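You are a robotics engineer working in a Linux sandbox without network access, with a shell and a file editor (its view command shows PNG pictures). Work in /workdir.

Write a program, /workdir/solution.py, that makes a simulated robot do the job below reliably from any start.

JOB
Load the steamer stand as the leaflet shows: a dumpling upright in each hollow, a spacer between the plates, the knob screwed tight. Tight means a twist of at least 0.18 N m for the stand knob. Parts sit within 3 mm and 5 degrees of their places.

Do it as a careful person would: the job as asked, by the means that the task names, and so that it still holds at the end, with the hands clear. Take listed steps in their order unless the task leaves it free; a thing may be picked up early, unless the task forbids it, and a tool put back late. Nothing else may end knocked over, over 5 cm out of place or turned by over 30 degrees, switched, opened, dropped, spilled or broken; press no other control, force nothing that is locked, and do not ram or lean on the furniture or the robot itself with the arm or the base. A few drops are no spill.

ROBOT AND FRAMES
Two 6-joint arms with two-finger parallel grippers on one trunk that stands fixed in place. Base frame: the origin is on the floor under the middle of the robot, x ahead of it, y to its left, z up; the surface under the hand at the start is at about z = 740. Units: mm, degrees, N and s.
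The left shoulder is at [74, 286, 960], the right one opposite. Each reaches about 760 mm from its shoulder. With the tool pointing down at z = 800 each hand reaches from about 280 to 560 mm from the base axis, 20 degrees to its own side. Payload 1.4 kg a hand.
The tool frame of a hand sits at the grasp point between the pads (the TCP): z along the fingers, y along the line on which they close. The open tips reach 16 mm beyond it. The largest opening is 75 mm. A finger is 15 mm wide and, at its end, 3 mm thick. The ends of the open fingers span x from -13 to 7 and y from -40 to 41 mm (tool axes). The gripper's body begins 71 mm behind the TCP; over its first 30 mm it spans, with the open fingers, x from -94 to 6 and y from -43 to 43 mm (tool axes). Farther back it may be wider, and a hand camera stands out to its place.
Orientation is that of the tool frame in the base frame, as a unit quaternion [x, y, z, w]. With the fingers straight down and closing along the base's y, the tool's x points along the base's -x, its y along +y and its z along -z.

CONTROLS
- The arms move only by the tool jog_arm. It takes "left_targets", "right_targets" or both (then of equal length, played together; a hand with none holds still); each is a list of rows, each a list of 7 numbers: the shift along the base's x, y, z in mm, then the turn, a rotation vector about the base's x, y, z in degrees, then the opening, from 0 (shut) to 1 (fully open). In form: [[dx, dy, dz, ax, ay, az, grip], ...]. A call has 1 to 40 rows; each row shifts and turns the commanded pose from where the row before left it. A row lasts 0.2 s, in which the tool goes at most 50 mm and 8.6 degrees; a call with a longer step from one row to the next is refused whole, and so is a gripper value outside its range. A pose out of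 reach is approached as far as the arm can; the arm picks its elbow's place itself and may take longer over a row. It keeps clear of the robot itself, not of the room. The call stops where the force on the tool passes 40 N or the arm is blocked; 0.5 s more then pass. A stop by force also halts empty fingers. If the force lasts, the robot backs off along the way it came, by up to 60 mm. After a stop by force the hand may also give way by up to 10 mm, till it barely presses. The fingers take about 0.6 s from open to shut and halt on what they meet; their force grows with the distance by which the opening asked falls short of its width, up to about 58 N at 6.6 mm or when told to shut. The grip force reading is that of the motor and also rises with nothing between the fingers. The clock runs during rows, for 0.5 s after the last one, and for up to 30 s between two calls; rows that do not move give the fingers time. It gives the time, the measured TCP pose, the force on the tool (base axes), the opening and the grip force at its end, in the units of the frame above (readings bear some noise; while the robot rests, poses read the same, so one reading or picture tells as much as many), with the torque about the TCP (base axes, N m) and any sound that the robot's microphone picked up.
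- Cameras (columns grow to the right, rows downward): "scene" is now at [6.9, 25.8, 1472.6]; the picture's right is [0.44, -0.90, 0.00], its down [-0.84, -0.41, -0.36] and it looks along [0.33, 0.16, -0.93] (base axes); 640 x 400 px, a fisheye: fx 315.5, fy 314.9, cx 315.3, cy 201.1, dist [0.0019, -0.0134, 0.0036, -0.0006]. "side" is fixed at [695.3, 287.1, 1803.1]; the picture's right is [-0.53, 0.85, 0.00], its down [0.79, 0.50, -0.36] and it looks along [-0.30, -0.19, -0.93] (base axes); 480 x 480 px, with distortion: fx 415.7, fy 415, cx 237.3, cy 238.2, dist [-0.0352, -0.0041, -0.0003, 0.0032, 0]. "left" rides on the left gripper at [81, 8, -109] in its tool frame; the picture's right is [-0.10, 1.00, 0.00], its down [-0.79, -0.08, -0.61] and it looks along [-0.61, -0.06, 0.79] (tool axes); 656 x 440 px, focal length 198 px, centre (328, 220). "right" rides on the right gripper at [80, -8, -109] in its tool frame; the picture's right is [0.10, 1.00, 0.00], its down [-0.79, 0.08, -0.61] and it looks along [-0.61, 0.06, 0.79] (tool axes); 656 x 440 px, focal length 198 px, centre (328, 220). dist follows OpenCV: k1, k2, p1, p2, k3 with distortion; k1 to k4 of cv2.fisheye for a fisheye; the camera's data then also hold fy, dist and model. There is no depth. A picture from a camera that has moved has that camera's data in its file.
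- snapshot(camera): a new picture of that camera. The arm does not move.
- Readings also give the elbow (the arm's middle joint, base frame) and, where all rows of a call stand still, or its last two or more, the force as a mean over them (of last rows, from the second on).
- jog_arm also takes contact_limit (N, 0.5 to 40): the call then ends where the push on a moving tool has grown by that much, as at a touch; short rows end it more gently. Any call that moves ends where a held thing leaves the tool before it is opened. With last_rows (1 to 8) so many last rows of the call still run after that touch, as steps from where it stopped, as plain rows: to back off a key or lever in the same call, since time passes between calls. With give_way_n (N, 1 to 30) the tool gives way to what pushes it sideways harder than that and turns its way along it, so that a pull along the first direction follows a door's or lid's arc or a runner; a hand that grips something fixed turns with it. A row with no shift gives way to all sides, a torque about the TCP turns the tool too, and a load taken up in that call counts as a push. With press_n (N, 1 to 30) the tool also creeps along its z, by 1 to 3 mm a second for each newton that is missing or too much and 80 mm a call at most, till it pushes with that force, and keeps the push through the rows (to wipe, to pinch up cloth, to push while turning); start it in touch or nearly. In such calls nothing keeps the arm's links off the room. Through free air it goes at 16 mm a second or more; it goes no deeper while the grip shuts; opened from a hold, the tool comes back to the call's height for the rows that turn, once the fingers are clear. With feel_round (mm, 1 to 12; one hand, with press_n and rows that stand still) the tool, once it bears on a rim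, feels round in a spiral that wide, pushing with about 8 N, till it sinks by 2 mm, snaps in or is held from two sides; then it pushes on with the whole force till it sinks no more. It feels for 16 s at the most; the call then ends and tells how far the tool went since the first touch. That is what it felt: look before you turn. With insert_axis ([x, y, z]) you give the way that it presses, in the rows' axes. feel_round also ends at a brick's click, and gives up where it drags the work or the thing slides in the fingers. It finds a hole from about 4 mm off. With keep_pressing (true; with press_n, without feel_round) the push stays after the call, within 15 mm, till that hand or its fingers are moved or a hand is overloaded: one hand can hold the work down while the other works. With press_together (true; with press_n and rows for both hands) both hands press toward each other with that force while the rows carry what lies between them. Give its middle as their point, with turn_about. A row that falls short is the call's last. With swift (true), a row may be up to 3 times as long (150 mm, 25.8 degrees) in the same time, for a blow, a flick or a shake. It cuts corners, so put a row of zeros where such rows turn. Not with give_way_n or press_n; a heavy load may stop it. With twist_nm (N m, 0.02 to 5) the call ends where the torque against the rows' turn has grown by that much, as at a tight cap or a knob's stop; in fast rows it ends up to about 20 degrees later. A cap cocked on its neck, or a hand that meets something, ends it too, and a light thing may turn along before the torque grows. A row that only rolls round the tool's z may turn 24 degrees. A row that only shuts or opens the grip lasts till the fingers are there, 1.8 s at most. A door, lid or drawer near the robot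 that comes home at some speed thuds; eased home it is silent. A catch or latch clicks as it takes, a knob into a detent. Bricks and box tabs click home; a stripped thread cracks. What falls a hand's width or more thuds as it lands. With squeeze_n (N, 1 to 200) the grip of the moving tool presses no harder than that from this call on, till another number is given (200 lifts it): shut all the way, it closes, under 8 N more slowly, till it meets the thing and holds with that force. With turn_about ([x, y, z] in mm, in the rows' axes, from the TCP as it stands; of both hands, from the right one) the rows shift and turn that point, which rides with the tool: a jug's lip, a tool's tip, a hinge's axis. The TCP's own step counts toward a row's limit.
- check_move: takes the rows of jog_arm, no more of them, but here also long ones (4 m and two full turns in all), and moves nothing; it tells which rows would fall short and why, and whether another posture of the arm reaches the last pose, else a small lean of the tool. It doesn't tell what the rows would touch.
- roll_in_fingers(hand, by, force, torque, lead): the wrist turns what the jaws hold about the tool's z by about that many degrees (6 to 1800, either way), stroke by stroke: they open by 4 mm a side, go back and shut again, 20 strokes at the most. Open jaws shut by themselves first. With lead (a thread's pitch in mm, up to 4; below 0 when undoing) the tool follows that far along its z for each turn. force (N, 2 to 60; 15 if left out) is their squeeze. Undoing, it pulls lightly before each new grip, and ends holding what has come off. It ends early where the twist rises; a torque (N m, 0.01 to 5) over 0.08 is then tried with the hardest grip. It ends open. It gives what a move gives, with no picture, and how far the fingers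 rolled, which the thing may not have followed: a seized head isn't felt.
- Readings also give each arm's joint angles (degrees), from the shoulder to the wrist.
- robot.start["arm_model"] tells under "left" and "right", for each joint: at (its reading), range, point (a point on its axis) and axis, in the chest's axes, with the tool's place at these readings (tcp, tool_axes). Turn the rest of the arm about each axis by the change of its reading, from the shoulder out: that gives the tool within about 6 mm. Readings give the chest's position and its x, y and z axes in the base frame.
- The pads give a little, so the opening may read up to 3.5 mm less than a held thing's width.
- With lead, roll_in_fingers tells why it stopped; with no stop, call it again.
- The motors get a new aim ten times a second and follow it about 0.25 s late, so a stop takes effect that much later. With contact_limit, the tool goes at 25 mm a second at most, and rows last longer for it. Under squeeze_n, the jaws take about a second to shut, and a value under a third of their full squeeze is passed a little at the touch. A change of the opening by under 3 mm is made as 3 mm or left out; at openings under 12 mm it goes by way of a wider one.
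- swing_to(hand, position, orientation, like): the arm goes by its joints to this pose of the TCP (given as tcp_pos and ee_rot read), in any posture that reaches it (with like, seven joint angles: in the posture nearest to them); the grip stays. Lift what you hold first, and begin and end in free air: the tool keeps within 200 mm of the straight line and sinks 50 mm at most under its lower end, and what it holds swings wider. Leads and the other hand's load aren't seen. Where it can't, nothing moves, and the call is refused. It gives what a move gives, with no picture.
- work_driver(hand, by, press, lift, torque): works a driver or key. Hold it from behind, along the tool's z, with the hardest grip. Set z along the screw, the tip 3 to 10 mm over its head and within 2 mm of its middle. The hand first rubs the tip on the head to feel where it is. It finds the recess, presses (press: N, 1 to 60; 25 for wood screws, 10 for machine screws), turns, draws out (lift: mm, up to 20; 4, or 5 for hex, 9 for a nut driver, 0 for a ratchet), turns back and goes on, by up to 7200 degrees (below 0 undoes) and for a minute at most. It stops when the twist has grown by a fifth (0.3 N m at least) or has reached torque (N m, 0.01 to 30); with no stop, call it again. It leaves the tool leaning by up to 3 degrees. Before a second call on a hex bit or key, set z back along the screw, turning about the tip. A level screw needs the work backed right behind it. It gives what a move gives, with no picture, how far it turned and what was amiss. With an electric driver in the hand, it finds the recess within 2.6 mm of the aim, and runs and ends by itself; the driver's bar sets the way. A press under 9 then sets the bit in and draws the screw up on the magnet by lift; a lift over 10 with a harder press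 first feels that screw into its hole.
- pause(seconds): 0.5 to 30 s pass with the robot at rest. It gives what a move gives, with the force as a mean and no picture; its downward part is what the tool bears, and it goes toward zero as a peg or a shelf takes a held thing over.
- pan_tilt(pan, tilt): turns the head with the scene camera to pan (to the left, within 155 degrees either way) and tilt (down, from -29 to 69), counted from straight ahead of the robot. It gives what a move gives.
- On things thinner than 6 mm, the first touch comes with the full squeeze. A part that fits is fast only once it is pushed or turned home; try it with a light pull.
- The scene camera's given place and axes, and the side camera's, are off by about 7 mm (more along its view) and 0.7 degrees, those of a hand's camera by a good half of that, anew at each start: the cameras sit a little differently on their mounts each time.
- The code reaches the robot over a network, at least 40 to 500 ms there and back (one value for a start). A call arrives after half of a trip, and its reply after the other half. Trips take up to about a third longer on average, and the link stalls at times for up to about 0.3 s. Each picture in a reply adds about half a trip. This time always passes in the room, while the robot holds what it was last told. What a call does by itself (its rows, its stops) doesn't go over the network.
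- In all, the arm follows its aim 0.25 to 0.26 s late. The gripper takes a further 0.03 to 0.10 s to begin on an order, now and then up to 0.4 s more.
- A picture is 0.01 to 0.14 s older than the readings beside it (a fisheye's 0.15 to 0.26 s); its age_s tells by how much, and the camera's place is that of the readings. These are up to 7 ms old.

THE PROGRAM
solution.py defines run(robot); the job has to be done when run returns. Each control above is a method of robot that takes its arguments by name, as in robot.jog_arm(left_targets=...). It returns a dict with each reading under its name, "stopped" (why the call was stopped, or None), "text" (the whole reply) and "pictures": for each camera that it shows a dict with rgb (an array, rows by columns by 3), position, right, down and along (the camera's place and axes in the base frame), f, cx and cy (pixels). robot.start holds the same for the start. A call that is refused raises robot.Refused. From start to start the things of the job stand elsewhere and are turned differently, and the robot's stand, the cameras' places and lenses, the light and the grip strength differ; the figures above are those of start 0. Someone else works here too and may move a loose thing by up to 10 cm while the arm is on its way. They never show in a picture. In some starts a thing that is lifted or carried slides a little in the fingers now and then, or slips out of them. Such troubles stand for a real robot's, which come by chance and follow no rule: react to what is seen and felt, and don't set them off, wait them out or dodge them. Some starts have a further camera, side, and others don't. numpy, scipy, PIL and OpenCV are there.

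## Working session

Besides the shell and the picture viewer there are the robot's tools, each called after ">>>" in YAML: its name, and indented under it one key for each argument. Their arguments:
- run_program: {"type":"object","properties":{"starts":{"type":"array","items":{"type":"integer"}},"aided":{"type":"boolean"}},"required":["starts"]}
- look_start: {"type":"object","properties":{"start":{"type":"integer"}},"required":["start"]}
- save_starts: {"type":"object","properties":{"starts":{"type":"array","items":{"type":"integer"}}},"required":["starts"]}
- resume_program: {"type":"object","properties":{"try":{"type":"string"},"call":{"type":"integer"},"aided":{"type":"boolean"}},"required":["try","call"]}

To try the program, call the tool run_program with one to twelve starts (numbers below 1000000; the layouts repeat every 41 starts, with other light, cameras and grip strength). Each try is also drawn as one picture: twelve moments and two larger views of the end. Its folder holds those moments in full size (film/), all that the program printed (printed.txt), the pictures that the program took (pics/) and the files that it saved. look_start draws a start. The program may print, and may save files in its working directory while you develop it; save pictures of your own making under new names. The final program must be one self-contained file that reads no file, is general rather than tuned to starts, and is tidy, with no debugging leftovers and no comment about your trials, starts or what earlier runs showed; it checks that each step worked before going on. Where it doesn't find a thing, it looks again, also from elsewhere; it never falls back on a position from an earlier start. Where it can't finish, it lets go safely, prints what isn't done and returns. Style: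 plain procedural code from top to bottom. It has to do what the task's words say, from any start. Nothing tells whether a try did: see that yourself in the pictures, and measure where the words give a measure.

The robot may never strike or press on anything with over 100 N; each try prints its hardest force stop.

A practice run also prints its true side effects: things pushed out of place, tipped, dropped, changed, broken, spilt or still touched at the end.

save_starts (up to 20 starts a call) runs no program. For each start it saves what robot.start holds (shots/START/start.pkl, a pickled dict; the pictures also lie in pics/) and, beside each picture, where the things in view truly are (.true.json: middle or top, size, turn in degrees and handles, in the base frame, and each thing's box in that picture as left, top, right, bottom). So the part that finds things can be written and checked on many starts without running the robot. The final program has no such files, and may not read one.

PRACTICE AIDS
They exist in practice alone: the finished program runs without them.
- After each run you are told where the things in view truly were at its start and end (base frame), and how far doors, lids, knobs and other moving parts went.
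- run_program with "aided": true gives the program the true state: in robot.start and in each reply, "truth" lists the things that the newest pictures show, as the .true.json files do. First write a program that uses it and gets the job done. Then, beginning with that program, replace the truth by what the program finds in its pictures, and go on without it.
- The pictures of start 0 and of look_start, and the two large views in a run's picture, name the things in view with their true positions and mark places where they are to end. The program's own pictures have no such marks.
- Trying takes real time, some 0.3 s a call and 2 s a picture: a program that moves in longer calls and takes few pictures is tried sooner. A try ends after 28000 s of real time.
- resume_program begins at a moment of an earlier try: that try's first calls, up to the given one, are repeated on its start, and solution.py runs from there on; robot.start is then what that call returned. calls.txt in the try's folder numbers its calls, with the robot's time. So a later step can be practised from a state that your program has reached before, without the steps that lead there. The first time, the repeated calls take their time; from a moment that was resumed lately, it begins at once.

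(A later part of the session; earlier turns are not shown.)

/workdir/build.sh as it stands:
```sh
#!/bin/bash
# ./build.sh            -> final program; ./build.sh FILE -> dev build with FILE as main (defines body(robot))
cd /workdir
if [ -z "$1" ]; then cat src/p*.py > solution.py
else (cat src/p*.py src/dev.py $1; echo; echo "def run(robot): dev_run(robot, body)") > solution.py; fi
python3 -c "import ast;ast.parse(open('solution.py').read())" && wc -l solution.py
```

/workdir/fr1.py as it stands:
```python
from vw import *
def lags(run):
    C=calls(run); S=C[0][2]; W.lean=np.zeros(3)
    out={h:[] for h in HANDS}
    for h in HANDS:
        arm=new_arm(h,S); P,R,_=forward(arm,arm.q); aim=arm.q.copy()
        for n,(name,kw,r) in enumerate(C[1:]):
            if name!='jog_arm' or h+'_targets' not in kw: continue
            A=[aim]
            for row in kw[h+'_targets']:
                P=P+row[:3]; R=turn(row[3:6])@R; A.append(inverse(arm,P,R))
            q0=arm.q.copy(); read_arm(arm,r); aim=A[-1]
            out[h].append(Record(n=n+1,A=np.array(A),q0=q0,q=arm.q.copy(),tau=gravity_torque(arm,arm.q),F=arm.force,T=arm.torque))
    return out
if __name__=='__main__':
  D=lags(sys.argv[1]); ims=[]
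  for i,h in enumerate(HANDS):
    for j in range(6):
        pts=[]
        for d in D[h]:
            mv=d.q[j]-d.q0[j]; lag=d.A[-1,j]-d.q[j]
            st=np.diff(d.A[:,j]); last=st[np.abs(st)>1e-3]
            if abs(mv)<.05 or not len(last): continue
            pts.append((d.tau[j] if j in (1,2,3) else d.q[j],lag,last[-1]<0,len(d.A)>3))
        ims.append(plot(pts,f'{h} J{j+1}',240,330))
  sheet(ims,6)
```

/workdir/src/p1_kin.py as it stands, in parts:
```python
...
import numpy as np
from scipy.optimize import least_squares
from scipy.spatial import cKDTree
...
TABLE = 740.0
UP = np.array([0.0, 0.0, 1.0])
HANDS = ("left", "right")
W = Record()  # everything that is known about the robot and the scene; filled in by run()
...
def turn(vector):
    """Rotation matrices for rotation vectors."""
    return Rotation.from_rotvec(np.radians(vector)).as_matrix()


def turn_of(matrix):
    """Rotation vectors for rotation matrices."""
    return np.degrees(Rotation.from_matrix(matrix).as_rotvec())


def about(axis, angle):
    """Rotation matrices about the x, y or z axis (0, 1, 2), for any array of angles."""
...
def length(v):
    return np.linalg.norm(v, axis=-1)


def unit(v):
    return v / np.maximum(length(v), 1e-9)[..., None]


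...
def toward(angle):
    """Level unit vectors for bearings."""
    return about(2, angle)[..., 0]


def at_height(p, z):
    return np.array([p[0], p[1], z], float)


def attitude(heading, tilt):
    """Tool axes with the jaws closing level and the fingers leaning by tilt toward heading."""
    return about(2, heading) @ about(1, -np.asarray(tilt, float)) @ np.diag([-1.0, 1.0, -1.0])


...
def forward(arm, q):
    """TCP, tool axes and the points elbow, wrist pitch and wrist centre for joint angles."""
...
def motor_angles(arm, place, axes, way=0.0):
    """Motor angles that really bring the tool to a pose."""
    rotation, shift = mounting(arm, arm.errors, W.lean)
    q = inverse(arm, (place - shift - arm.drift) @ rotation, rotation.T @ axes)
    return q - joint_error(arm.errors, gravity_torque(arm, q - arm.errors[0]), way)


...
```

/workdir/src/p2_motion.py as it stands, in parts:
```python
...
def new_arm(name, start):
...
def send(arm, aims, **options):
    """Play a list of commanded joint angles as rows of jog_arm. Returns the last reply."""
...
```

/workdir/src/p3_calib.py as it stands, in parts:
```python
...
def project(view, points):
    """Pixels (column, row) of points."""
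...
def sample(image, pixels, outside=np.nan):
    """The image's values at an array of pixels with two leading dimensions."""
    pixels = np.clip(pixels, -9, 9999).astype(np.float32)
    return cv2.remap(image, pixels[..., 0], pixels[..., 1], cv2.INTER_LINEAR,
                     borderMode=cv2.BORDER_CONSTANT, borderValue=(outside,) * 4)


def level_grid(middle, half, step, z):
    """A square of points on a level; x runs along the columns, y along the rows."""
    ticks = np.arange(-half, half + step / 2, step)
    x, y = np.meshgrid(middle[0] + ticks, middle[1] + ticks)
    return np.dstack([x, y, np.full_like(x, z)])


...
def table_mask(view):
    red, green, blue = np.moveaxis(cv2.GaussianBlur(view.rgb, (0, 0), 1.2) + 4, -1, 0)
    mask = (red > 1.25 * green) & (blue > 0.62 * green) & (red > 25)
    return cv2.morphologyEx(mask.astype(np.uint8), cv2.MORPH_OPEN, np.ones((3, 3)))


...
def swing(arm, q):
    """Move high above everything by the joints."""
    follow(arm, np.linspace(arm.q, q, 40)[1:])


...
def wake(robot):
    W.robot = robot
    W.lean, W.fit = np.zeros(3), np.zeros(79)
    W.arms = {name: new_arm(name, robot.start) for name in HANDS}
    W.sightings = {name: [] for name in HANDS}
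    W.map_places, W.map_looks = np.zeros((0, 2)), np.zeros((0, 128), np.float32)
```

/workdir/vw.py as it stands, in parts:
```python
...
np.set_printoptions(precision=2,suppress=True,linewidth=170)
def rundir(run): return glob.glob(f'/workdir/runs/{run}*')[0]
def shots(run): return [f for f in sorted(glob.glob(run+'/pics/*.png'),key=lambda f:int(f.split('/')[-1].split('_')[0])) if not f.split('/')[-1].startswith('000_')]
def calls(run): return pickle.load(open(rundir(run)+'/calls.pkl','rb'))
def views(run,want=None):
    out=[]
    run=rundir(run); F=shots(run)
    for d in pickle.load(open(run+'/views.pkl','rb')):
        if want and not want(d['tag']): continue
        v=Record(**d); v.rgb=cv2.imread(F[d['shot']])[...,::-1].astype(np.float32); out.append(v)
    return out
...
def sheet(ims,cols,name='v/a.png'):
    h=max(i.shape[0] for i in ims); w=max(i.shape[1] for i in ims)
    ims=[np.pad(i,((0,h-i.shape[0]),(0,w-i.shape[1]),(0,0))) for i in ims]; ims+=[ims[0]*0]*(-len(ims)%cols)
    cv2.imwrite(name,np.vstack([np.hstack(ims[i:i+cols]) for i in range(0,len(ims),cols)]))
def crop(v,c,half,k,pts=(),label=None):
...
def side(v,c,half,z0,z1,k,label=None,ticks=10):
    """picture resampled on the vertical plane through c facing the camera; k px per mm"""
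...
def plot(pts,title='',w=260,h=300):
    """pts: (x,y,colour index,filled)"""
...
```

View /workdir/v/a.png

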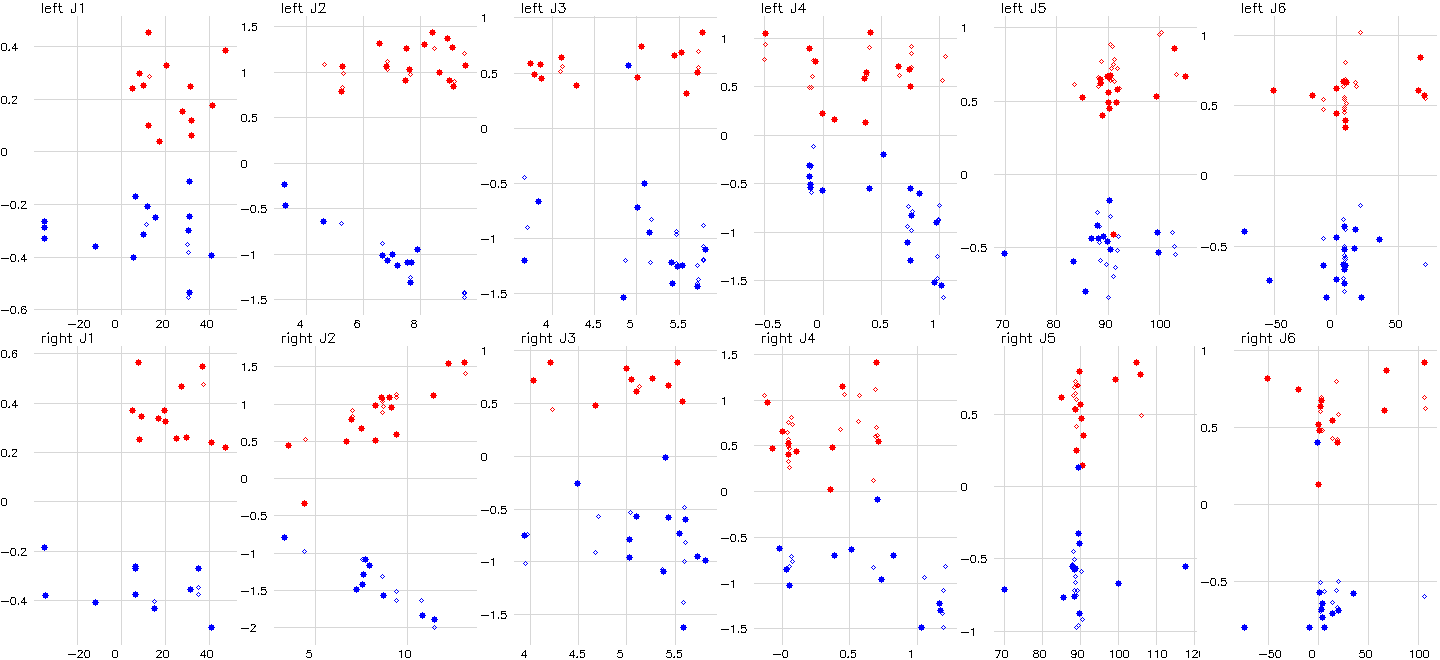

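```bash
cd /workdir && ls runs/007* runs/008* runs/006_start0; cat > fr2.py <<'E'
from fr1 import *
D=lags(sys.argv[1])
for h in HANDS:
  for j in range(6):
    rows=[]
    for d in D[h]:
        mv=d.q[j]-d.q0[j]; lag=d.A[-1,j]-d.q[j]
        st=np.diff(d.A[:,j]); last=st[np.abs(st)>1e-3]
        if abs(mv)<.08 or not len(last) or np.sign(last[-1])!=np.sign(lag): continue
        rows.append((d.q[j],lag,np.sign(lag),d.tau[j]))
    q,lag,s,t=np.array(rows).T
    A=np.c_[s,s*abs(t),t,1+0*t] if j in(1,2,3) else np.c_[s,1+0*t]
    x=np.linalg.lstsq(A,lag,rcond=None)[0]; r0=(lag-A@x).std(); res=[]
    for n in np.arange(2,400,.25):
        B=np.c_[A,np.sin(np.radians(n*q)),np.cos(np.radians(n*q))]; y=np.linalg.lstsq(B,lag,rcond=None)[0]; res.append(((lag-B@y).std(),n,np.hypot(*y[-2:])))
    print(h,j+1,len(q),x,'%.2f'%r0,np.array(sorted(res)[0]))
E
python3 fr2.py 009
```

```text
runs/006_start0:
calls.txt
edges.pkl
film
film.png
log.pkl
pics
poses.pkl
printed.txt
solution.py

runs/007_start0:
calls.txt
film
film.png
log.pkl
pics
printed.txt
solution.py

runs/008_start0:
calls.txt
film
film.png
pics
printed.txt
solution.py
left 1 31 [ 0.27 -0.05] 0.11 [ 0.1  79.75  0.09]
left 2 41 [ 0.35  0.1  -0.07  0.51] 0.15 [  0.13 162.25   0.11]
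left 3 42 [ 0.21  0.12 -0.07  0.11] 0.21 [ 0.19 25.75  0.14]
left 4 56 [ 0.43  0.53 -0.27  0.09] 0.24 [0.21 7.   0.18]
left 5 57 [0.57 0.08] 0.14 [  0.13 267.     0.09]
left 6 55 [0.58 0.01] 0.15 [  0.13 351.25   0.11]
right 1 25 [0.36 0.01] 0.10 [  0.07 233.75   0.13]
right 2 37 [ 0.1   0.13 -0.01 -0.18] 0.15 [  0.12 151.5    0.13]
right 3 34 [ 0.42  0.06 -0.04  0.14] 0.29 [  0.25 253.     0.22]
right 4 48 [ 0.62  0.31 -0.03 -0.04] 0.29 [ 0.25 52.25  0.25]
right 5 45 [ 0.62 -0.04] 0.17 [  0.15 233.5    0.14]
right 6 41 [ 0.63 -0.03] 0.14 [  0.12 387.75   0.12]
```

```bash
cd /workdir && cat > fr2.py <<'E'
from fr1 import *
D=lags(sys.argv[1]); ims=[]
for j in range(6):
    pts=[]
    for h in HANDS:
      for a,d in zip(D[h],D[h][1:]):
        if len(d.A)>3: continue
        da=d.A[-1,j]-d.A[0,j]; dq=d.q[j]-d.q0[j]; lag0=d.A[0,j]-d.q0[j]; s=np.sign(lag0)
        if da*s>=-1e-4 and abs(da)<1.2: pts.append((da*s,dq*s,len(a.A)>3,1))
    ims.append(plot(pts,f'J{j+1} dq vs daim',240,330))
sheet(ims,6)
E
python3 fr2.py 009
```

```text
(no output)
```

View /workdir/v/a.png

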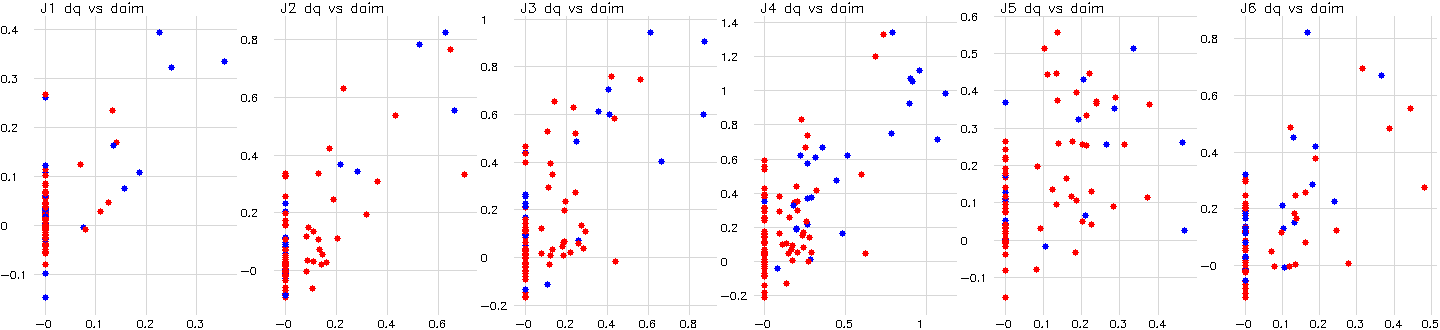

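```bash
cd /workdir && cat > ex2.py <<'E'
def body(robot):
    wake(robot); L=W.arms['left']
    swing(L,motor_angles(L,np.array([430,200,900.]),attitude(-15,10)))
    for n in range(8): send(L,[L.aim])
    for n in range(10): send(L,[L.aim+1e-3*np.array([0,0,0,0,0,1])])
    for p in range(2):
        for n in range(36): send(L,[L.aim+.1*np.array([1,1,-1,1,1,1])])
        for n in range(36): send(L,[L.aim-.1*np.array([1,1,-1,1,1,1])])
    for n in range(30): send(L,[L.aim+.1*np.array([1,1,-1,1,1,1])]*3)
    for n in range(8): send(L,[L.aim])
E
./build.sh ex2.py
```

```text
696 solution.py
```

>>> run_program:
  starts: [0]
  aided: true

```text
start 0: the program ran to its end; ended at 171 s after 201 calls; force stops 0; side effects: none; picture: runs/010_start0/film.png
truly, at the start (base frame, mm): steamer stand middle [475.0, 20.0, 824.0], turned 41.0 degrees; steamer plate middle [346.0, 215.0, 754.0], turned -90.0 degrees; rice dumpling middle [315.0, -153.0, 764.0], turned -86.0 degrees; rice dumpling middle [319.0, -221.0, 764.0], turned -49.0 degrees; rice dumpling middle [324.0, -288.0, 764.0], turned -12.0 degrees; rice dumpling middle [328.0, -356.0, 764.0], turned 25.0 degrees; brass spacer middle [636.0, -52.0, 752.0], turned -112.0 degrees; steamer plate middle [382.0, 470.0, 754.0], turned -95.0 degrees; rice dumpling middle [382.0, -148.0, 764.0], turned -49.0 degrees; rice dumpling middle [387.0, -216.0, 764.0], turned -12.0 degrees; rice dumpling middle [392.0, -284.0, 764.0], turned 25.0 degrees; rice dumpling middle [396.0, -352.0, 764.0], turned 62.0 degrees; brass spacer middle [605.0, -131.0, 752.0], turned -62.0 degrees; steamer plate middle [518.0, 315.0, 754.0], turned -50.0 degrees; rice dumpling middle [450.0, -144.0, 764.0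], turned -12.0 degrees; rice dumpling middle [455.0, -211.0, 764.0], turned 25.0 degrees
truly, at the end (base frame, mm): steamer stand middle [475.0, 20.0, 824.0], turned 41.0 degrees; steamer plate middle [346.0, 215.0, 754.0], turned -90.0 degrees; rice dumpling middle [315.0, -153.0, 764.0], turned -86.0 degrees; rice dumpling middle [319.0, -221.0, 764.0], turned -49.0 degrees; rice dumpling middle [324.0, -288.0, 764.0], turned -12.0 degrees; rice dumpling middle [328.0, -356.0, 764.0], turned 25.0 degrees; brass spacer middle [636.0, -52.0, 752.0], turned -112.0 degrees; steamer plate middle [382.0, 470.0, 754.0], turned -95.0 degrees; rice dumpling middle [382.0, -148.0, 764.0], turned -49.0 degrees; rice dumpling middle [387.0, -216.0, 764.0], turned -12.0 degrees; rice dumpling middle [392.0, -284.0, 764.0], turned 25.0 degrees; rice dumpling middle [396.0, -352.0, 764.0], turned 62.0 degrees; brass spacer middle [605.0, -131.0, 752.0], turned -62.0 degrees; steamer plate middle [518.0, 315.0, 754.0], turned -50.0 degrees; rice dumpling middle [450.0, -144.0, 764.0], turned -12.0 degrees; rice dumpling middle [455.0, -211.0, 764.0], turned 25.0 degrees
real 48 cpu 1
```

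```bash
cd /workdir && cat > fr2.py <<'E'
from fr1 import *
D=lags('010')['left']; ims=[]
for j in range(6):
    ims.append(plot([(d.n,d.A[-1,j]-d.q[j],0,1) for d in D],f'J{j+1} lag vs call',480,240))
for j in range(6):
    ims.append(plot([(d.q[j],d.A[-1,j]-d.q[j],(n-19)//36,1) for n,d in enumerate(D) if n>=19],f'J{j+1} lag vs q',480,240))
sheet(ims,3)
E
python3 fr2.py
```

```text
(no output)
```

View /workdir/v/a.png

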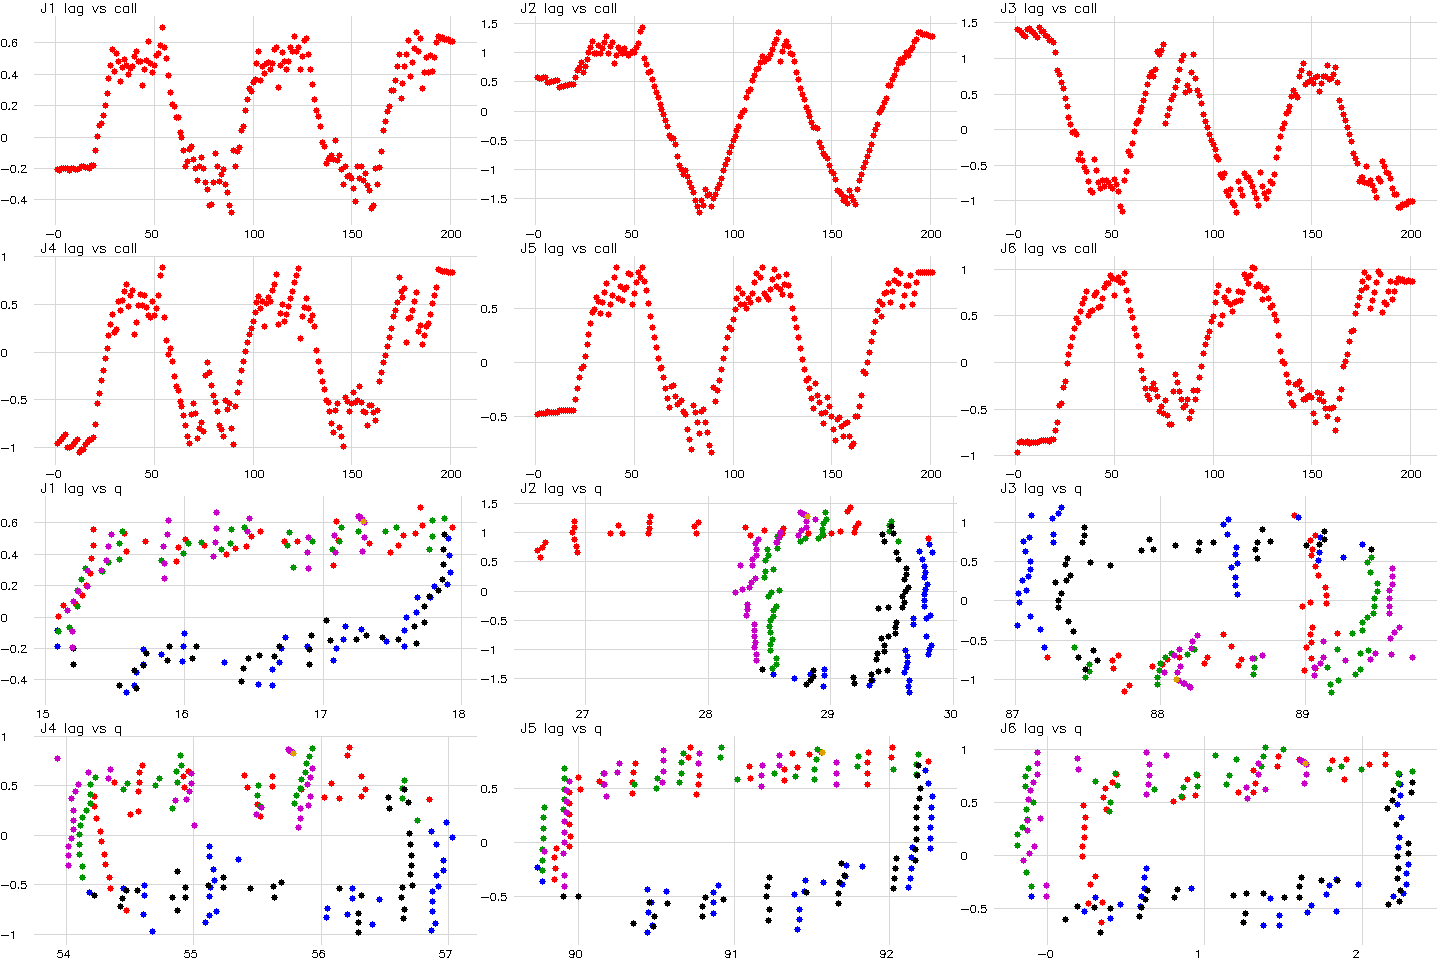

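```bash
cd /workdir && cat > fr2.py <<'E'
from fr1 import *
for run in ('009','010'):
  for h,D in lags(run).items():
    if not D: continue
    arm=new_arm(h,calls(run)[0][2]); T=[];L=[]
    for d in D:
        p,R,_=forward(arm,d.q); p2,R2,_=forward(arm,d.q+.01*np.eye(6))
        J=np.c_[(p2-p)/1000/np.radians(.01),turn_of(R2@R.T)/.01]
        T.append(J@np.r_[d.F,d.T]); L.append(np.radians(d.A[-1]-d.q))
    T=np.array(T);L=np.array(L)
    for j in range(6):
        A=np.c_[L[:,j],np.ones(len(L))]; x=np.linalg.lstsq(A,T[:,j],rcond=None)[0]; print(run,h,j+1,x,'%.3f'%(T[:,j]-A@x).std(), '%.3f'%T[:,j].std())
r=calls('010')[5][2]; print({k:v for k,v in r.items() if k.startswith('left')})
E
python3 fr2.py
```

```text
009 left 1 [-11.52  -0.02] 0.178 0.185
009 left 2 [2.4  0.01] 0.271 0.274
009 left 3 [-31.14  -0.04] 0.299 0.515
009 left 4 [10.37  0.08] 0.309 0.336
009 left 5 [-0.25  0.  ] 0.088 0.088
009 left 6 [-1.81 -0.  ] 0.034 0.039
009 right 1 [-12.44  -0.03] 0.204 0.215
009 right 2 [1.07 0.1 ] 0.271 0.272
009 right 3 [-29.66   0.09] 0.356 0.500
009 right 4 [16.47  0.14] 0.290 0.368
009 right 5 [-1.37  0.02] 0.089 0.090
009 right 6 [-2.06 -0.01] 0.033 0.040
010 left 1 [-12.08   0.01] 0.184 0.197
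010 left 2 [5.9 0. ] 0.245 0.263
010 left 3 [-27.32   0.09] 0.319 0.489
010 left 4 [21.06  0.09] 0.269 0.345
010 left 5 [2.52 0.  ] 0.082 0.085
010 left 6 [-2.57  0.01] 0.032 0.042
{'left_tcp_pos': [430.8, 199.3, 901.3], 'left_ee_rot': [0.128, 0.988, -0.013, 0.088], 'left_contact_force': [-0.5, 0.1, 0.9], 'left_mean force': [-0.12, 0.08, 1.02], 'left_torque': [0.0, 0.02, 0.02], 'left_width': 75.1, 'left_finger_force': 0.1, 'left_joint angles': [15.1, 26.5, 0.0, 88.8, 54.5, 89.9, 0.3], 'left_elbow': [192.9, 264.0, 1196.0], "left joints allow a turn about the tool's z of": [120.0, -120.0]}
```

```bash
cd /workdir
cat > src/p4_things.py <<'E'


# ---------------------------------------------------------------- shapes

# Every part is round. Its outline is given as (radius, height above its base).
PROFILES = {
    "stand": [(62, 0), (62, 2.5), (13.5, 15), (12, 23)],
    "rod": [(4, 0), (4, 168)],
    "plate": [(63, 0), (76, 11), (84, 11), (84, 12.2), (12, 12.2), (12, 28)],
    "spacer": [(11, 0), (11, 23), (10, 24)],
    "knob": [(11, 0), (11, 9), (14.7, 13), (14.7, 29), (12, 32)],
    "dumpling": [(12, 0), (15.8, 2.5), (18.2, 6.5), (19, 11), (18.3, 16), (16, 21.5), (12, 27), (7, 32), (3, 36), (1.5, 39)]}
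HEIGHT = {kind: profile[-1][1] for kind, profile in PROFILES.items()}
RADIUS = {kind: max(r for r, _ in profile) for kind, profile in PROFILES.items()}
DECK, HOLLOW_RADIUS, HOLLOW_FLOOR = 12.2, 49.0, 1.0
STEAM_HOLES = np.array([r * toward(90.0 * k + angle) + DECK * UP for k in range(4)
                        for r, angle in [(58, 0), (66, -5), (66, 5), (75, -9), (75, 0), (75, 9)]])
NEAR = 45.0  # distances beyond this are of no interest


def surface_points(kind, around):
    return np.array([r * toward(a) + z * UP for r, z in PROFILES[kind] for a in np.arange(around) * 360 / around])


def distance_table(kind):
    """Signed distance to a part's surface by radius and height, in half millimetres."""
    half = np.array(PROFILES[kind], np.float32)
    polygon = np.vstack([half, half[::-1] * np.float32([-1, 1])])
    return np.array([[-cv2.pointPolygonTest(polygon, (r, z), True) for z in np.arange(-NEAR, HEIGHT[kind] + NEAR, 0.5)]
                     for r in np.arange(0, RADIUS[kind] + NEAR, 0.5)])


CLOUDS = {kind: surface_points(kind, 72) for kind in PROFILES}
DISTANCES = {kind: distance_table(kind) for kind in PROFILES}


def new_thing(kind, place, axes=None):
    return Record(kind=kind, place=np.array(place, float), axes=np.eye(3) if axes is None else axes, done=False)


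def on_thing(thing, points):
    return thing.place + points @ thing.axes.T


def surface_distance(thing, points):
    local = (points - thing.place) @ thing.axes
    return map_coordinates(DISTANCES[thing.kind], [2 * length(local[..., :2]), 2 * (local[..., 2] + NEAR)], order=1, mode="nearest")


def lean_of(thing):
    return np.degrees(np.arccos(np.clip(thing.axes[2, 2], -1, 1)))


def with_rod(things):
    return things + [new_thing("rod", thing.place, thing.axes) for thing in things if thing.kind == "stand"]


def hand_blocks(side, width):
    """The gripper as convex blocks in the tool's axes, each the corners of a lower and an upper rectangle."""
    def rectangle(x0, x1, y0, y1, z):
        return [(x0, y0, z), (x1, y0, z), (x1, y1, z), (x0, y1, z)]
    gap, lens = width / 2, 8 * side
    blocks = [[rectangle(-3, 7, s * gap, s * (gap + 3), 16), rectangle(-13, 7, s * gap, s * (gap + 6.5), 0)] for s in (1, -1)]
    blocks += [[rectangle(-13, 7, s * gap, s * (gap + 6.5), 0), rectangle(-66, 7, s * (gap + 2), s * (gap + 24), -62)] for s in (1, -1)]
    boxes = [(-94, 7, -gap - 24, gap + 24, -63, -72), (-94, 6, -43, 43, -72, -101), (-72, -16, -28, 28, -101, -200),
             (-16, 78, lens - 9, lens + 9, -118, -130), (75, 100, lens - 13, lens + 13, -108, -134)]
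    return np.array(blocks + [[rectangle(*box[:4], box[4]), rectangle(*box[:4], box[5])] for box in boxes], float)


# ---------------------------------------------------------------- seeing the parts

def ramp(value, zero, one):
    return np.clip((value - zero) / (one - zero), 0, 1)


def classify(view):
    """Grade each pixel as pale (steel, dough), brass, dark or leaf, with the table's red as the standard."""
    table = table_mask(view) > 0
    standard = np.median(view.rgb[table], 0) if table.sum() > 2000 else np.float32([110, 62, 53])
    red, green, blue = np.moveaxis(cv2.GaussianBlur(view.rgb, (0, 0), 0.5) * np.float32([110, 62, 53]) / standard + 0.5, -1, 0)
    dark = ramp(np.maximum(red, green), 78, 36)
    leaf = ramp(red / green, 0.98, 0.74) * ramp(blue / green, 0.85, 0.7)
    pale = ramp(green / red, 0.66, 0.88) * (1 - leaf)
    brass = ramp(blue / green, 0.72, 0.4) * ramp(red / green, 1.0, 1.15)
    view.grades = {"leaf": leaf, "spacer": brass, "knob": np.maximum(dark, pale * ramp(green, 110, 80)),
                   "plate": pale, "stand": pale, "dumpling": pale * (1 - dark),
                   "table": 1 - np.maximum.reduce([pale, brass, dark, leaf])}


def paint(mask, view, points, border):
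    hull = cv2.convexHull(np.clip(np.round(project(view, points)), -5000, 5000).astype(np.int32))
    cv2.fillConvexPoly(mask, hull, 0)
    cv2.polylines(mask, [hull], True, 0, 2 * border + 1)


def in_sight(view, others):
    """1 where a pixel shows neither the gripper nor one of these things."""
    mask = np.ones(view.rgb.shape[:2], np.float32)
    if view.camera in HANDS:
        place, axes = view.tool
        for block in hand_blocks(W.arms[view.camera].side, view.width)[:7]:
            paint(mask, view, place + block.reshape(-1, 3) @ axes.T, 2)
    for other in with_rod(others):
        points = on_thing(other, CLOUDS[other.kind][::3])
        if ((points - view.place) @ view.axes[:, 2]).min() > 15:
            paint(mask, view, points, 1)
    return mask


def outline(view, thing, count=80):
    """Points of a thing that make its silhouette, and the outward normals there in the picture."""
    cloud = on_thing(thing, CLOUDS[thing.kind])
    pixels = project(view, cloud)
    loop = cv2.convexHull(pixels.astype(np.float32), returnPoints=False).ravel()
    steps = pixels[np.roll(loop, -1)] - pixels[loop]
    run = np.r_[0, np.cumsum(length(steps))]
    at = np.interp((np.arange(count) + 0.5) / count * run[-1], run, np.arange(len(run)))
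    edge = np.minimum(at.astype(int), len(loop) - 1)
    points = cloud[loop][edge] + (at - edge)[:, None] * (cloud[np.roll(loop, -1)] - cloud[loop])[edge]
    real = surface_distance(thing, points) < 0.5
    return points[real], (unit(steps)[edge] @ np.array([[0, -1], [1, 0]]))[real]


def moved(thing, change, pivot):
    """A thing shifted (first three numbers) and turned about a pivot (last three)."""
    rotation = turn(change[3:])
    return new_thing(thing.kind, pivot + change[:3] + rotation @ (thing.place - pivot), rotation @ thing.axes)


def pixel_slopes(view, points, freedom, pivot):
    """How the pixels of points move with each freedom, a row of shift and turn."""
    motion = freedom[:, None, :3] + np.cross(np.radians(freedom[:, None, 3:]), points - pivot)
    return np.moveaxis(project(view, points + 0.01 * motion) - project(view, points), 0, -1) * 100


def fit_outline(view, thing, freedom, others=(), pivot=None):
    """Move a thing till its silhouette fits. Returns it, the share of the outline in sight, and the share of that which fits."""
    pivot = thing.place if pivot is None else pivot
    mask, grade = in_sight(view, list(others)), view.grades[thing.kind].astype(np.float32)
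    scale = view.focal[0] / length(thing.place - view.place)
    amounts = np.zeros(len(freedom))
    for reach in (12, 6, 3, 1.5, 1.5):
        points, normals = outline(view, moved(thing, amounts @ freedom, pivot))
        span = int(2 * min(reach, 0.7 * RADIUS[thing.kind]) * scale) + 7
        along = np.arange(-span, span + 1) / 2
        lines = project(view, points)[:, None] + along[:, None] * normals[:, None]
        values, clear = sample(grade, lines, 0), sample(mask, lines, 0) > 0.9
        sums = np.pad(np.cumsum(values, 1), ((0, 0), (1, 0))) / 5
        inside, outside = sums[:, 5:-5] - sums[:, :-10], sums[:, 10:] - sums[:, 5:-5]
        usable = np.lib.stride_tricks.sliding_window_view(clear, 10, axis=1).all(-1)
        where = along[4:-5] + 0.25
        best = np.argmax((inside - outside) * usable - 0.15 * abs(where) / along[-1], 1)[:, None]
        contrast = np.take_along_axis((inside - outside) * usable, best, 1)[:, 0]
        miss = where[best[:, 0]] + 2.5 * (np.take_along_axis(inside + outside, best, 1)[:, 0] - 1).clip(-0.3, 0.3)
        slope = np.einsum("nk,nkf->nf", normals, pixel_slopes(view, points, freedom, pivot))
        start, left = amounts, miss
        for tolerance in (reach * scale, 0.5 * reach * scale, 0.3 * reach * scale + 0.3):
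            weight = ramp(contrast, 0.3, 0.55) / (1 + (left / tolerance) ** 2)
            amounts = np.linalg.solve(slope.T * weight @ slope + np.eye(len(freedom)), slope.T * weight @ (miss + slope @ start))
            left = miss - slope @ (amounts - start)
    seen = usable[:, len(where) // 2]
    fits = seen & (contrast > 0.35) & (abs(left) < 0.8 + 0.9 * scale)
    return moved(thing, amounts @ freedom, pivot), seen.mean(), fits.sum() / max(seen.sum(), 1)


def fit_holes(view, plate, freedom, others=(), search=6.0, yaws=np.arange(-45, 45, 1.0)):
    """Move a plate till its steam holes fit. Returns it and the number of holes that do."""
    grey = cv2.GaussianBlur(np.log(view.rgb.mean(2) + 8), (0, 0), 0.5)
    size = 2 * int(2.6 * view.focal[0] / length(plate.place - view.place)) + 3
    spots = cv2.morphologyEx(grey, cv2.MORPH_BLACKHAT, np.ones((size, size))) * in_sight(view, list(others))
    flat = sample(spots, project(view, on_thing(plate, level_grid((0, 0), 100, 1.0, DECK))), 0)
    flat = np.minimum(flat, 0.6)
    flat = cv2.GaussianBlur(flat, (0, 0), 1.2) - cv2.GaussianBlur(flat, (0, 0), 3.0)
    shifts = level_grid((100, 100), search, 1.0, 0).reshape(-1, 1, 3)
    scores = np.array([sample(flat, shifts + STEAM_HOLES @ about(2, yaw).T, 0).sum(1) for yaw in yaws])
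    yaw, shift = np.unravel_index(np.argmax(scores), scores.shape)
    found = new_thing("plate", on_thing(plate, shifts[shift, 0] - [100, 100, 0]), plate.axes @ about(2, yaws[yaw]))
    pivot, amounts = on_thing(found, 20 * UP), np.zeros(len(freedom))
    patch = level_grid((0, 0), 4, 0.5, 0).reshape(-1, 3)
    patch = patch[length(patch) <= 4]
    for tolerance in (2.0, 1.0, 0.4, 0.3):
        now = moved(found, amounts @ freedom, pivot)
        points = on_thing(now, STEAM_HOLES)
        pixels = project(view, points[:, None] + patch @ now.axes.T)
        values = sample(spots, pixels, 0)
        peak = values.max(1)
        core = np.maximum(values - 0.4 * peak[:, None], 0) + 1e-9
        miss = (core[..., None] * pixels).sum(1) / core.sum(1)[:, None] - project(view, points)
        round_spot = (peak > 0.15) & ((core > 1e-6).mean(1) < 0.5)
        weight = round_spot / (1 + (length(miss) / tolerance) ** 2) ** 2 / 0.04
        slope = pixel_slopes(view, points, freedom, pivot)
        amounts = np.linalg.solve(np.einsum("n,nki,nkj->ij", weight, slope, slope) + np.eye(len(freedom)),
                                  np.einsum("n,nki,nk->i", weight, slope, miss + slope @ amounts))
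    return moved(found, amounts @ freedom, pivot), int((round_spot & (length(miss) < 0.5)).sum())


SLIDING = 30 * np.eye(6)[:2]
SLIDING_AND_SPINNING = np.diag([30, 30, 0.3, 0.1, 0.1, 30])


def support_height(place):
    """The level that a loose thing stands on here: the table or the tray's leaf."""
    return TABLE + 4 * (W.tray is not None and cv2.pointPolygonTest(W.tray, tuple(map(float, place[:2])), False) > 0)


def find_standing(view, kind, middle, half, others=()):
    """Upright things of a kind within a square of the table, the best fitting first."""
    radius = RADIUS[kind]
    step = radius / 7
    grid = level_grid(middle, half + 2 * radius, step, TABLE + min(0.5 * HEIGHT[kind], 0.8 * radius))
    pixels = project(view, grid)
    flat, clear = sample(view.grades[kind].astype(np.float32), pixels, 0), sample(in_sight(view, list(others)), pixels, 0)
    away = length(level_grid((0, 0), 12, 1, 0)) / 7
    disc, ring = (cv2.filter2D(flat * clear, -1, np.float32(k)) / (cv2.filter2D(clear, -1, np.float32(k)) + 0.1 * k.sum())
                  for k in (away < 0.8, (away > 1.25) & (away < 1.7)))
    score = disc - ring
    peaks = (score == cv2.dilate(score, np.ones((11, 11)))) & (score > 0.3)
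    found = []
    for spot in grid[peaks][np.argsort(-score[peaks])][:40]:
        thing, seen, fits = fit_outline(view, new_thing(kind, at_height(spot, support_height(spot))), SLIDING, others)
        thing, seen, fits = fit_outline(view, thing, SLIDING, others) if fits > 0.3 else (thing, seen, fits)
        if seen > 0.4 and fits > 0.6 and all(length(thing.place - other.place) > radius for _, other in found):
            found.append((fits * (1 + seen) + flat[tuple(np.argwhere((grid == spot).all(-1))[0])] / 10, thing))
    return [thing for _, thing in sorted(found, key=lambda pair: -pair[0])]
E
sed -i 's/^from scipy.optimize import least_squares/from scipy.ndimage import map_coordinates\nfrom scipy.optimize import least_squares/' src/p1_kin.py
python3 - <<'E'
s=open('/workdir/vw.py').read()
s=s.replace("def rundir","W.arms={'left':Record(side=1),'right':Record(side=-1)}; W.tray=None\ndef rundir")
s+='''
def show(v,things,half=60,k=3,label=None):
    P=[project(v,outline(v,t)[0]) for t in things]+[project(v,on_thing(t,STEAM_HOLES)) for t in things if t.kind=='plate']
    return crop(v,project(v,on_thing(things[0],HEIGHT[things[0].kind]/2*UP)),half,k,P,label)
'''
open('/workdir/vw.py','w').write(s)
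E
cat > g2.py <<'E'
import time; t=time.time()
from vw import *
print('load',time.time()-t)
V=views('009')
for v in V: classify(v)
for k in ('plate','stand','spacer','knob','dumpling'):
    t=time.time(); F=find_standing(V[0],k,(500,100),600); print(k,len(F),'%.2fs'%(time.time()-t),[f.place[:2].round(1).tolist() for f in F])
for i in range(1,9):
    p,seen,fit=fit_outline(V[i],new_thing('plate',(360,204,740)),SLIDING); q,n=fit_holes(V[i],p,SLIDING_AND_SPINNING); q6,n6=fit_holes(V[i],p,np.diag([30,30,30,10,10,30.]))
    print(i,p.place,'%.2f %.2f'%(seen,fit),q.place,turn_of(q.axes),n,'| 6dof',q6.place,turn_of(q6.axes),n6)
for i in (0,1,9,10,11,12,13,14,15,16,17,8):
    p,seen,fit=fit_outline(V[i],new_thing('stand',(478,4,740)),SLIDING); print('stand',i,p.place,'%.2f %.2f'%(seen,fit))
for i in (0,16,17,18,19,20):
    p,seen,fit=fit_outline(V[i],new_thing('dumpling',(313,-164,744)),SLIDING); print('dump',i,p.place,'%.2f %.2f'%(seen,fit))
for i in (0,21,22,23,24,25):
    p,seen,fit=fit_outline(V[i],new_thing('spacer',(605,-155,740)),SLIDING); print('spacer',i,p.place,'%.2f %.2f'%(seen,fit))
for i in (0,21,24,25,26):
    p,seen,fit=fit_outline(V[i],new_thing('knob',(611,-302,740)),SLIDING); print('knob',i,p.place,'%.2f %.2f'%(seen,fit))
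E
python3 g2.py
```

```text
load 0.7347767353057861
plate 3 0.08s [[402.2, 454.5], [533.1, 294.1], [355.0, 201.2]]
stand 1 0.06s [[478.0, 0.2]]
spacer 2 0.31s [[603.8, -157.1], [639.3, -79.3]]
knob 1 0.28s [[618.7, -304.4]]
dumpling 12 0.42s [[311.6, -167.7], [313.1, -236.7], [314.6, -305.4], [380.5, -165.8], [382.0, -234.6], [383.8, -303.4], [316.4, -374.8], [450.9, -233.1], [452.5, -302.6], [385.7, -373.1], [449.8, -164.3], [453.9, -370.6]]
1 [356.31 202.49 740.  ] 0.86 0.84 [357.61 201.94 741.01] [-0.03 -0.   -2.58] 24 | 6dof [357.62 201.98 741.46] [-0.02 -0.05 -2.58] 24
2 [357.64 201.98 740.  ] 0.60 0.85 [357.63 201.94 740.76] [-0.05  0.   -2.59] 18 | 6dof [357.61 201.94 740.87] [-0.05  0.08 -2.59] 18
3 [356.5  201.96 740.  ] 0.84 1.00 [357.29 201.99 740.81] [ 0.01 -0.03 -2.57] 22 | 6dof [357.25 202.01 740.94] [ 0.   -0.01 -2.58] 22
4 [356.52 202.   740.  ] 0.75 0.93 [357.45 201.92 740.79] [ 0.01 -0.04 -2.58] 16 | 6dof [357.43 201.94 740.95] [ 0.04 -0.02 -2.58] 16
5 [357.39 202.65 740.  ] 0.84 0.90 [357.68 202.15 740.8 ] [-0.01  0.02 -2.57] 22 | 6dof [357.66 202.23 740.98] [ 0.07  0.03 -2.57] 22
6 [356.83 201.19 740.  ] 0.89 1.00 [357.45 201.54 740.78] [-0.   -0.   -2.59] 21 | 6dof [357.43 201.53 740.88] [-0.04 -0.02 -2.59] 21
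7 [357.42 201.73 740.  ] 0.96 1.00 [357.01 201.94 740.56] [ 0.02 -0.   -2.58] 24 | 6dof [356.97 201.95 740.61] [ 0.02  0.01 -2.58] 24
8 [357.02 201.72 740.  ] 0.10 1.00 [357.27 201.96 740.5 ] [-0.01 -0.01 -2.62] 17 | 6dof [357.26 201.96 740.51] [-0.02 -0.   -2.62] 17
stand 0 [477.96   0.23 740.  ] 1.00 0.99
stand 1 [478.45  -1.23 740.  ] 0.70 0.96
stand 9 [478.67  -1.71 740.  ] 0.56 0.93
stand 10 [478.6  -0.8 740. ] 1.00 0.99
stand 11 [478.41  -0.68 740.  ] 0.85 0.99
stand 12 [479.8   -1.29 740.  ] 1.00 0.94
stand 13 [480.34  -1.47 740.  ] 1.00 0.82
stand 14 [482.11  -2.52 740.  ] 1.00 0.91
stand 15 [478.37  -0.72 740.  ] 1.00 1.00
stand 16 [478.19   0.7  740.  ] 0.60 1.00
stand 17 [479.62   1.14 740.  ] 0.44 0.97
stand 8 [482.2   -5.06 740.  ] 1.00 0.87
dump 0 [ 310.11 -166.66  744.  ] 1.00 1.00
dump 16 [ 309.43 -165.71  744.  ] 1.00 1.00
dump 17 [ 309.32 -165.85  744.  ] 1.00 0.97
dump 18 [ 309.99 -166.06  744.  ] 1.00 1.00
dump 19 [ 311.2  -165.75  744.  ] 1.00 0.92
dump 20 [ 309.68 -166.69  744.  ] 1.00 1.00
spacer 0 [ 603.76 -157.14  740.  ] 1.00 1.00
spacer 21 [ 602.81 -157.18  740.  ] 1.00 1.00
spacer 22 [ 602.75 -157.48  740.  ] 1.00 1.00
spacer 23 [ 602.61 -157.43  740.  ] 1.00 1.00
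spacer 24 [ 602.4  -157.15  740.  ] 1.00 1.00
spacer 25 [ 602.55 -156.9   740.  ] 1.00 0.80
knob 0 [ 618.69 -304.43  740.  ] 1.00 1.00
knob 21 [ 619.06 -306.03  740.  ] 1.00 0.93
knob 24 [ 618.59 -305.62  740.  ] 0.91 0.97
knob 25 [ 617.85 -305.28  740.  ] 1.00 1.00
knob 26 [ 618.62 -305.89  740.  ] 0.71 1.00
```

```bash
cd /workdir && cat > g2.py <<'E'
from vw import *
V=views('009')
for v in V: classify(v)
st=new_thing('stand',(478.3,-.7,740)); du=new_thing('dumpling',(309.6,-166,744))
ims=[show(V[i],[st],62,4) for i in (11,13,14)]+[show(V[i],[du],62,4) for i in (18,19,20)]
ims+=[side(V[i],st.place,12,880,915,10) for i in (10,13,8)]
sheet(ims[:6],3); a=cv2.imread('v/a.png'); b=np.hstack([side(V[i],st.place,12,890,915,10) for i in (9,10,11,13,8,16)]); cv2.imwrite('v/a.png',np.vstack([a,np.pad(b,((0,0),(0,a.shape[1]-b.shape[1]),(0,0)))]))
E
python3 g2.py
```

```text
(no output)
```

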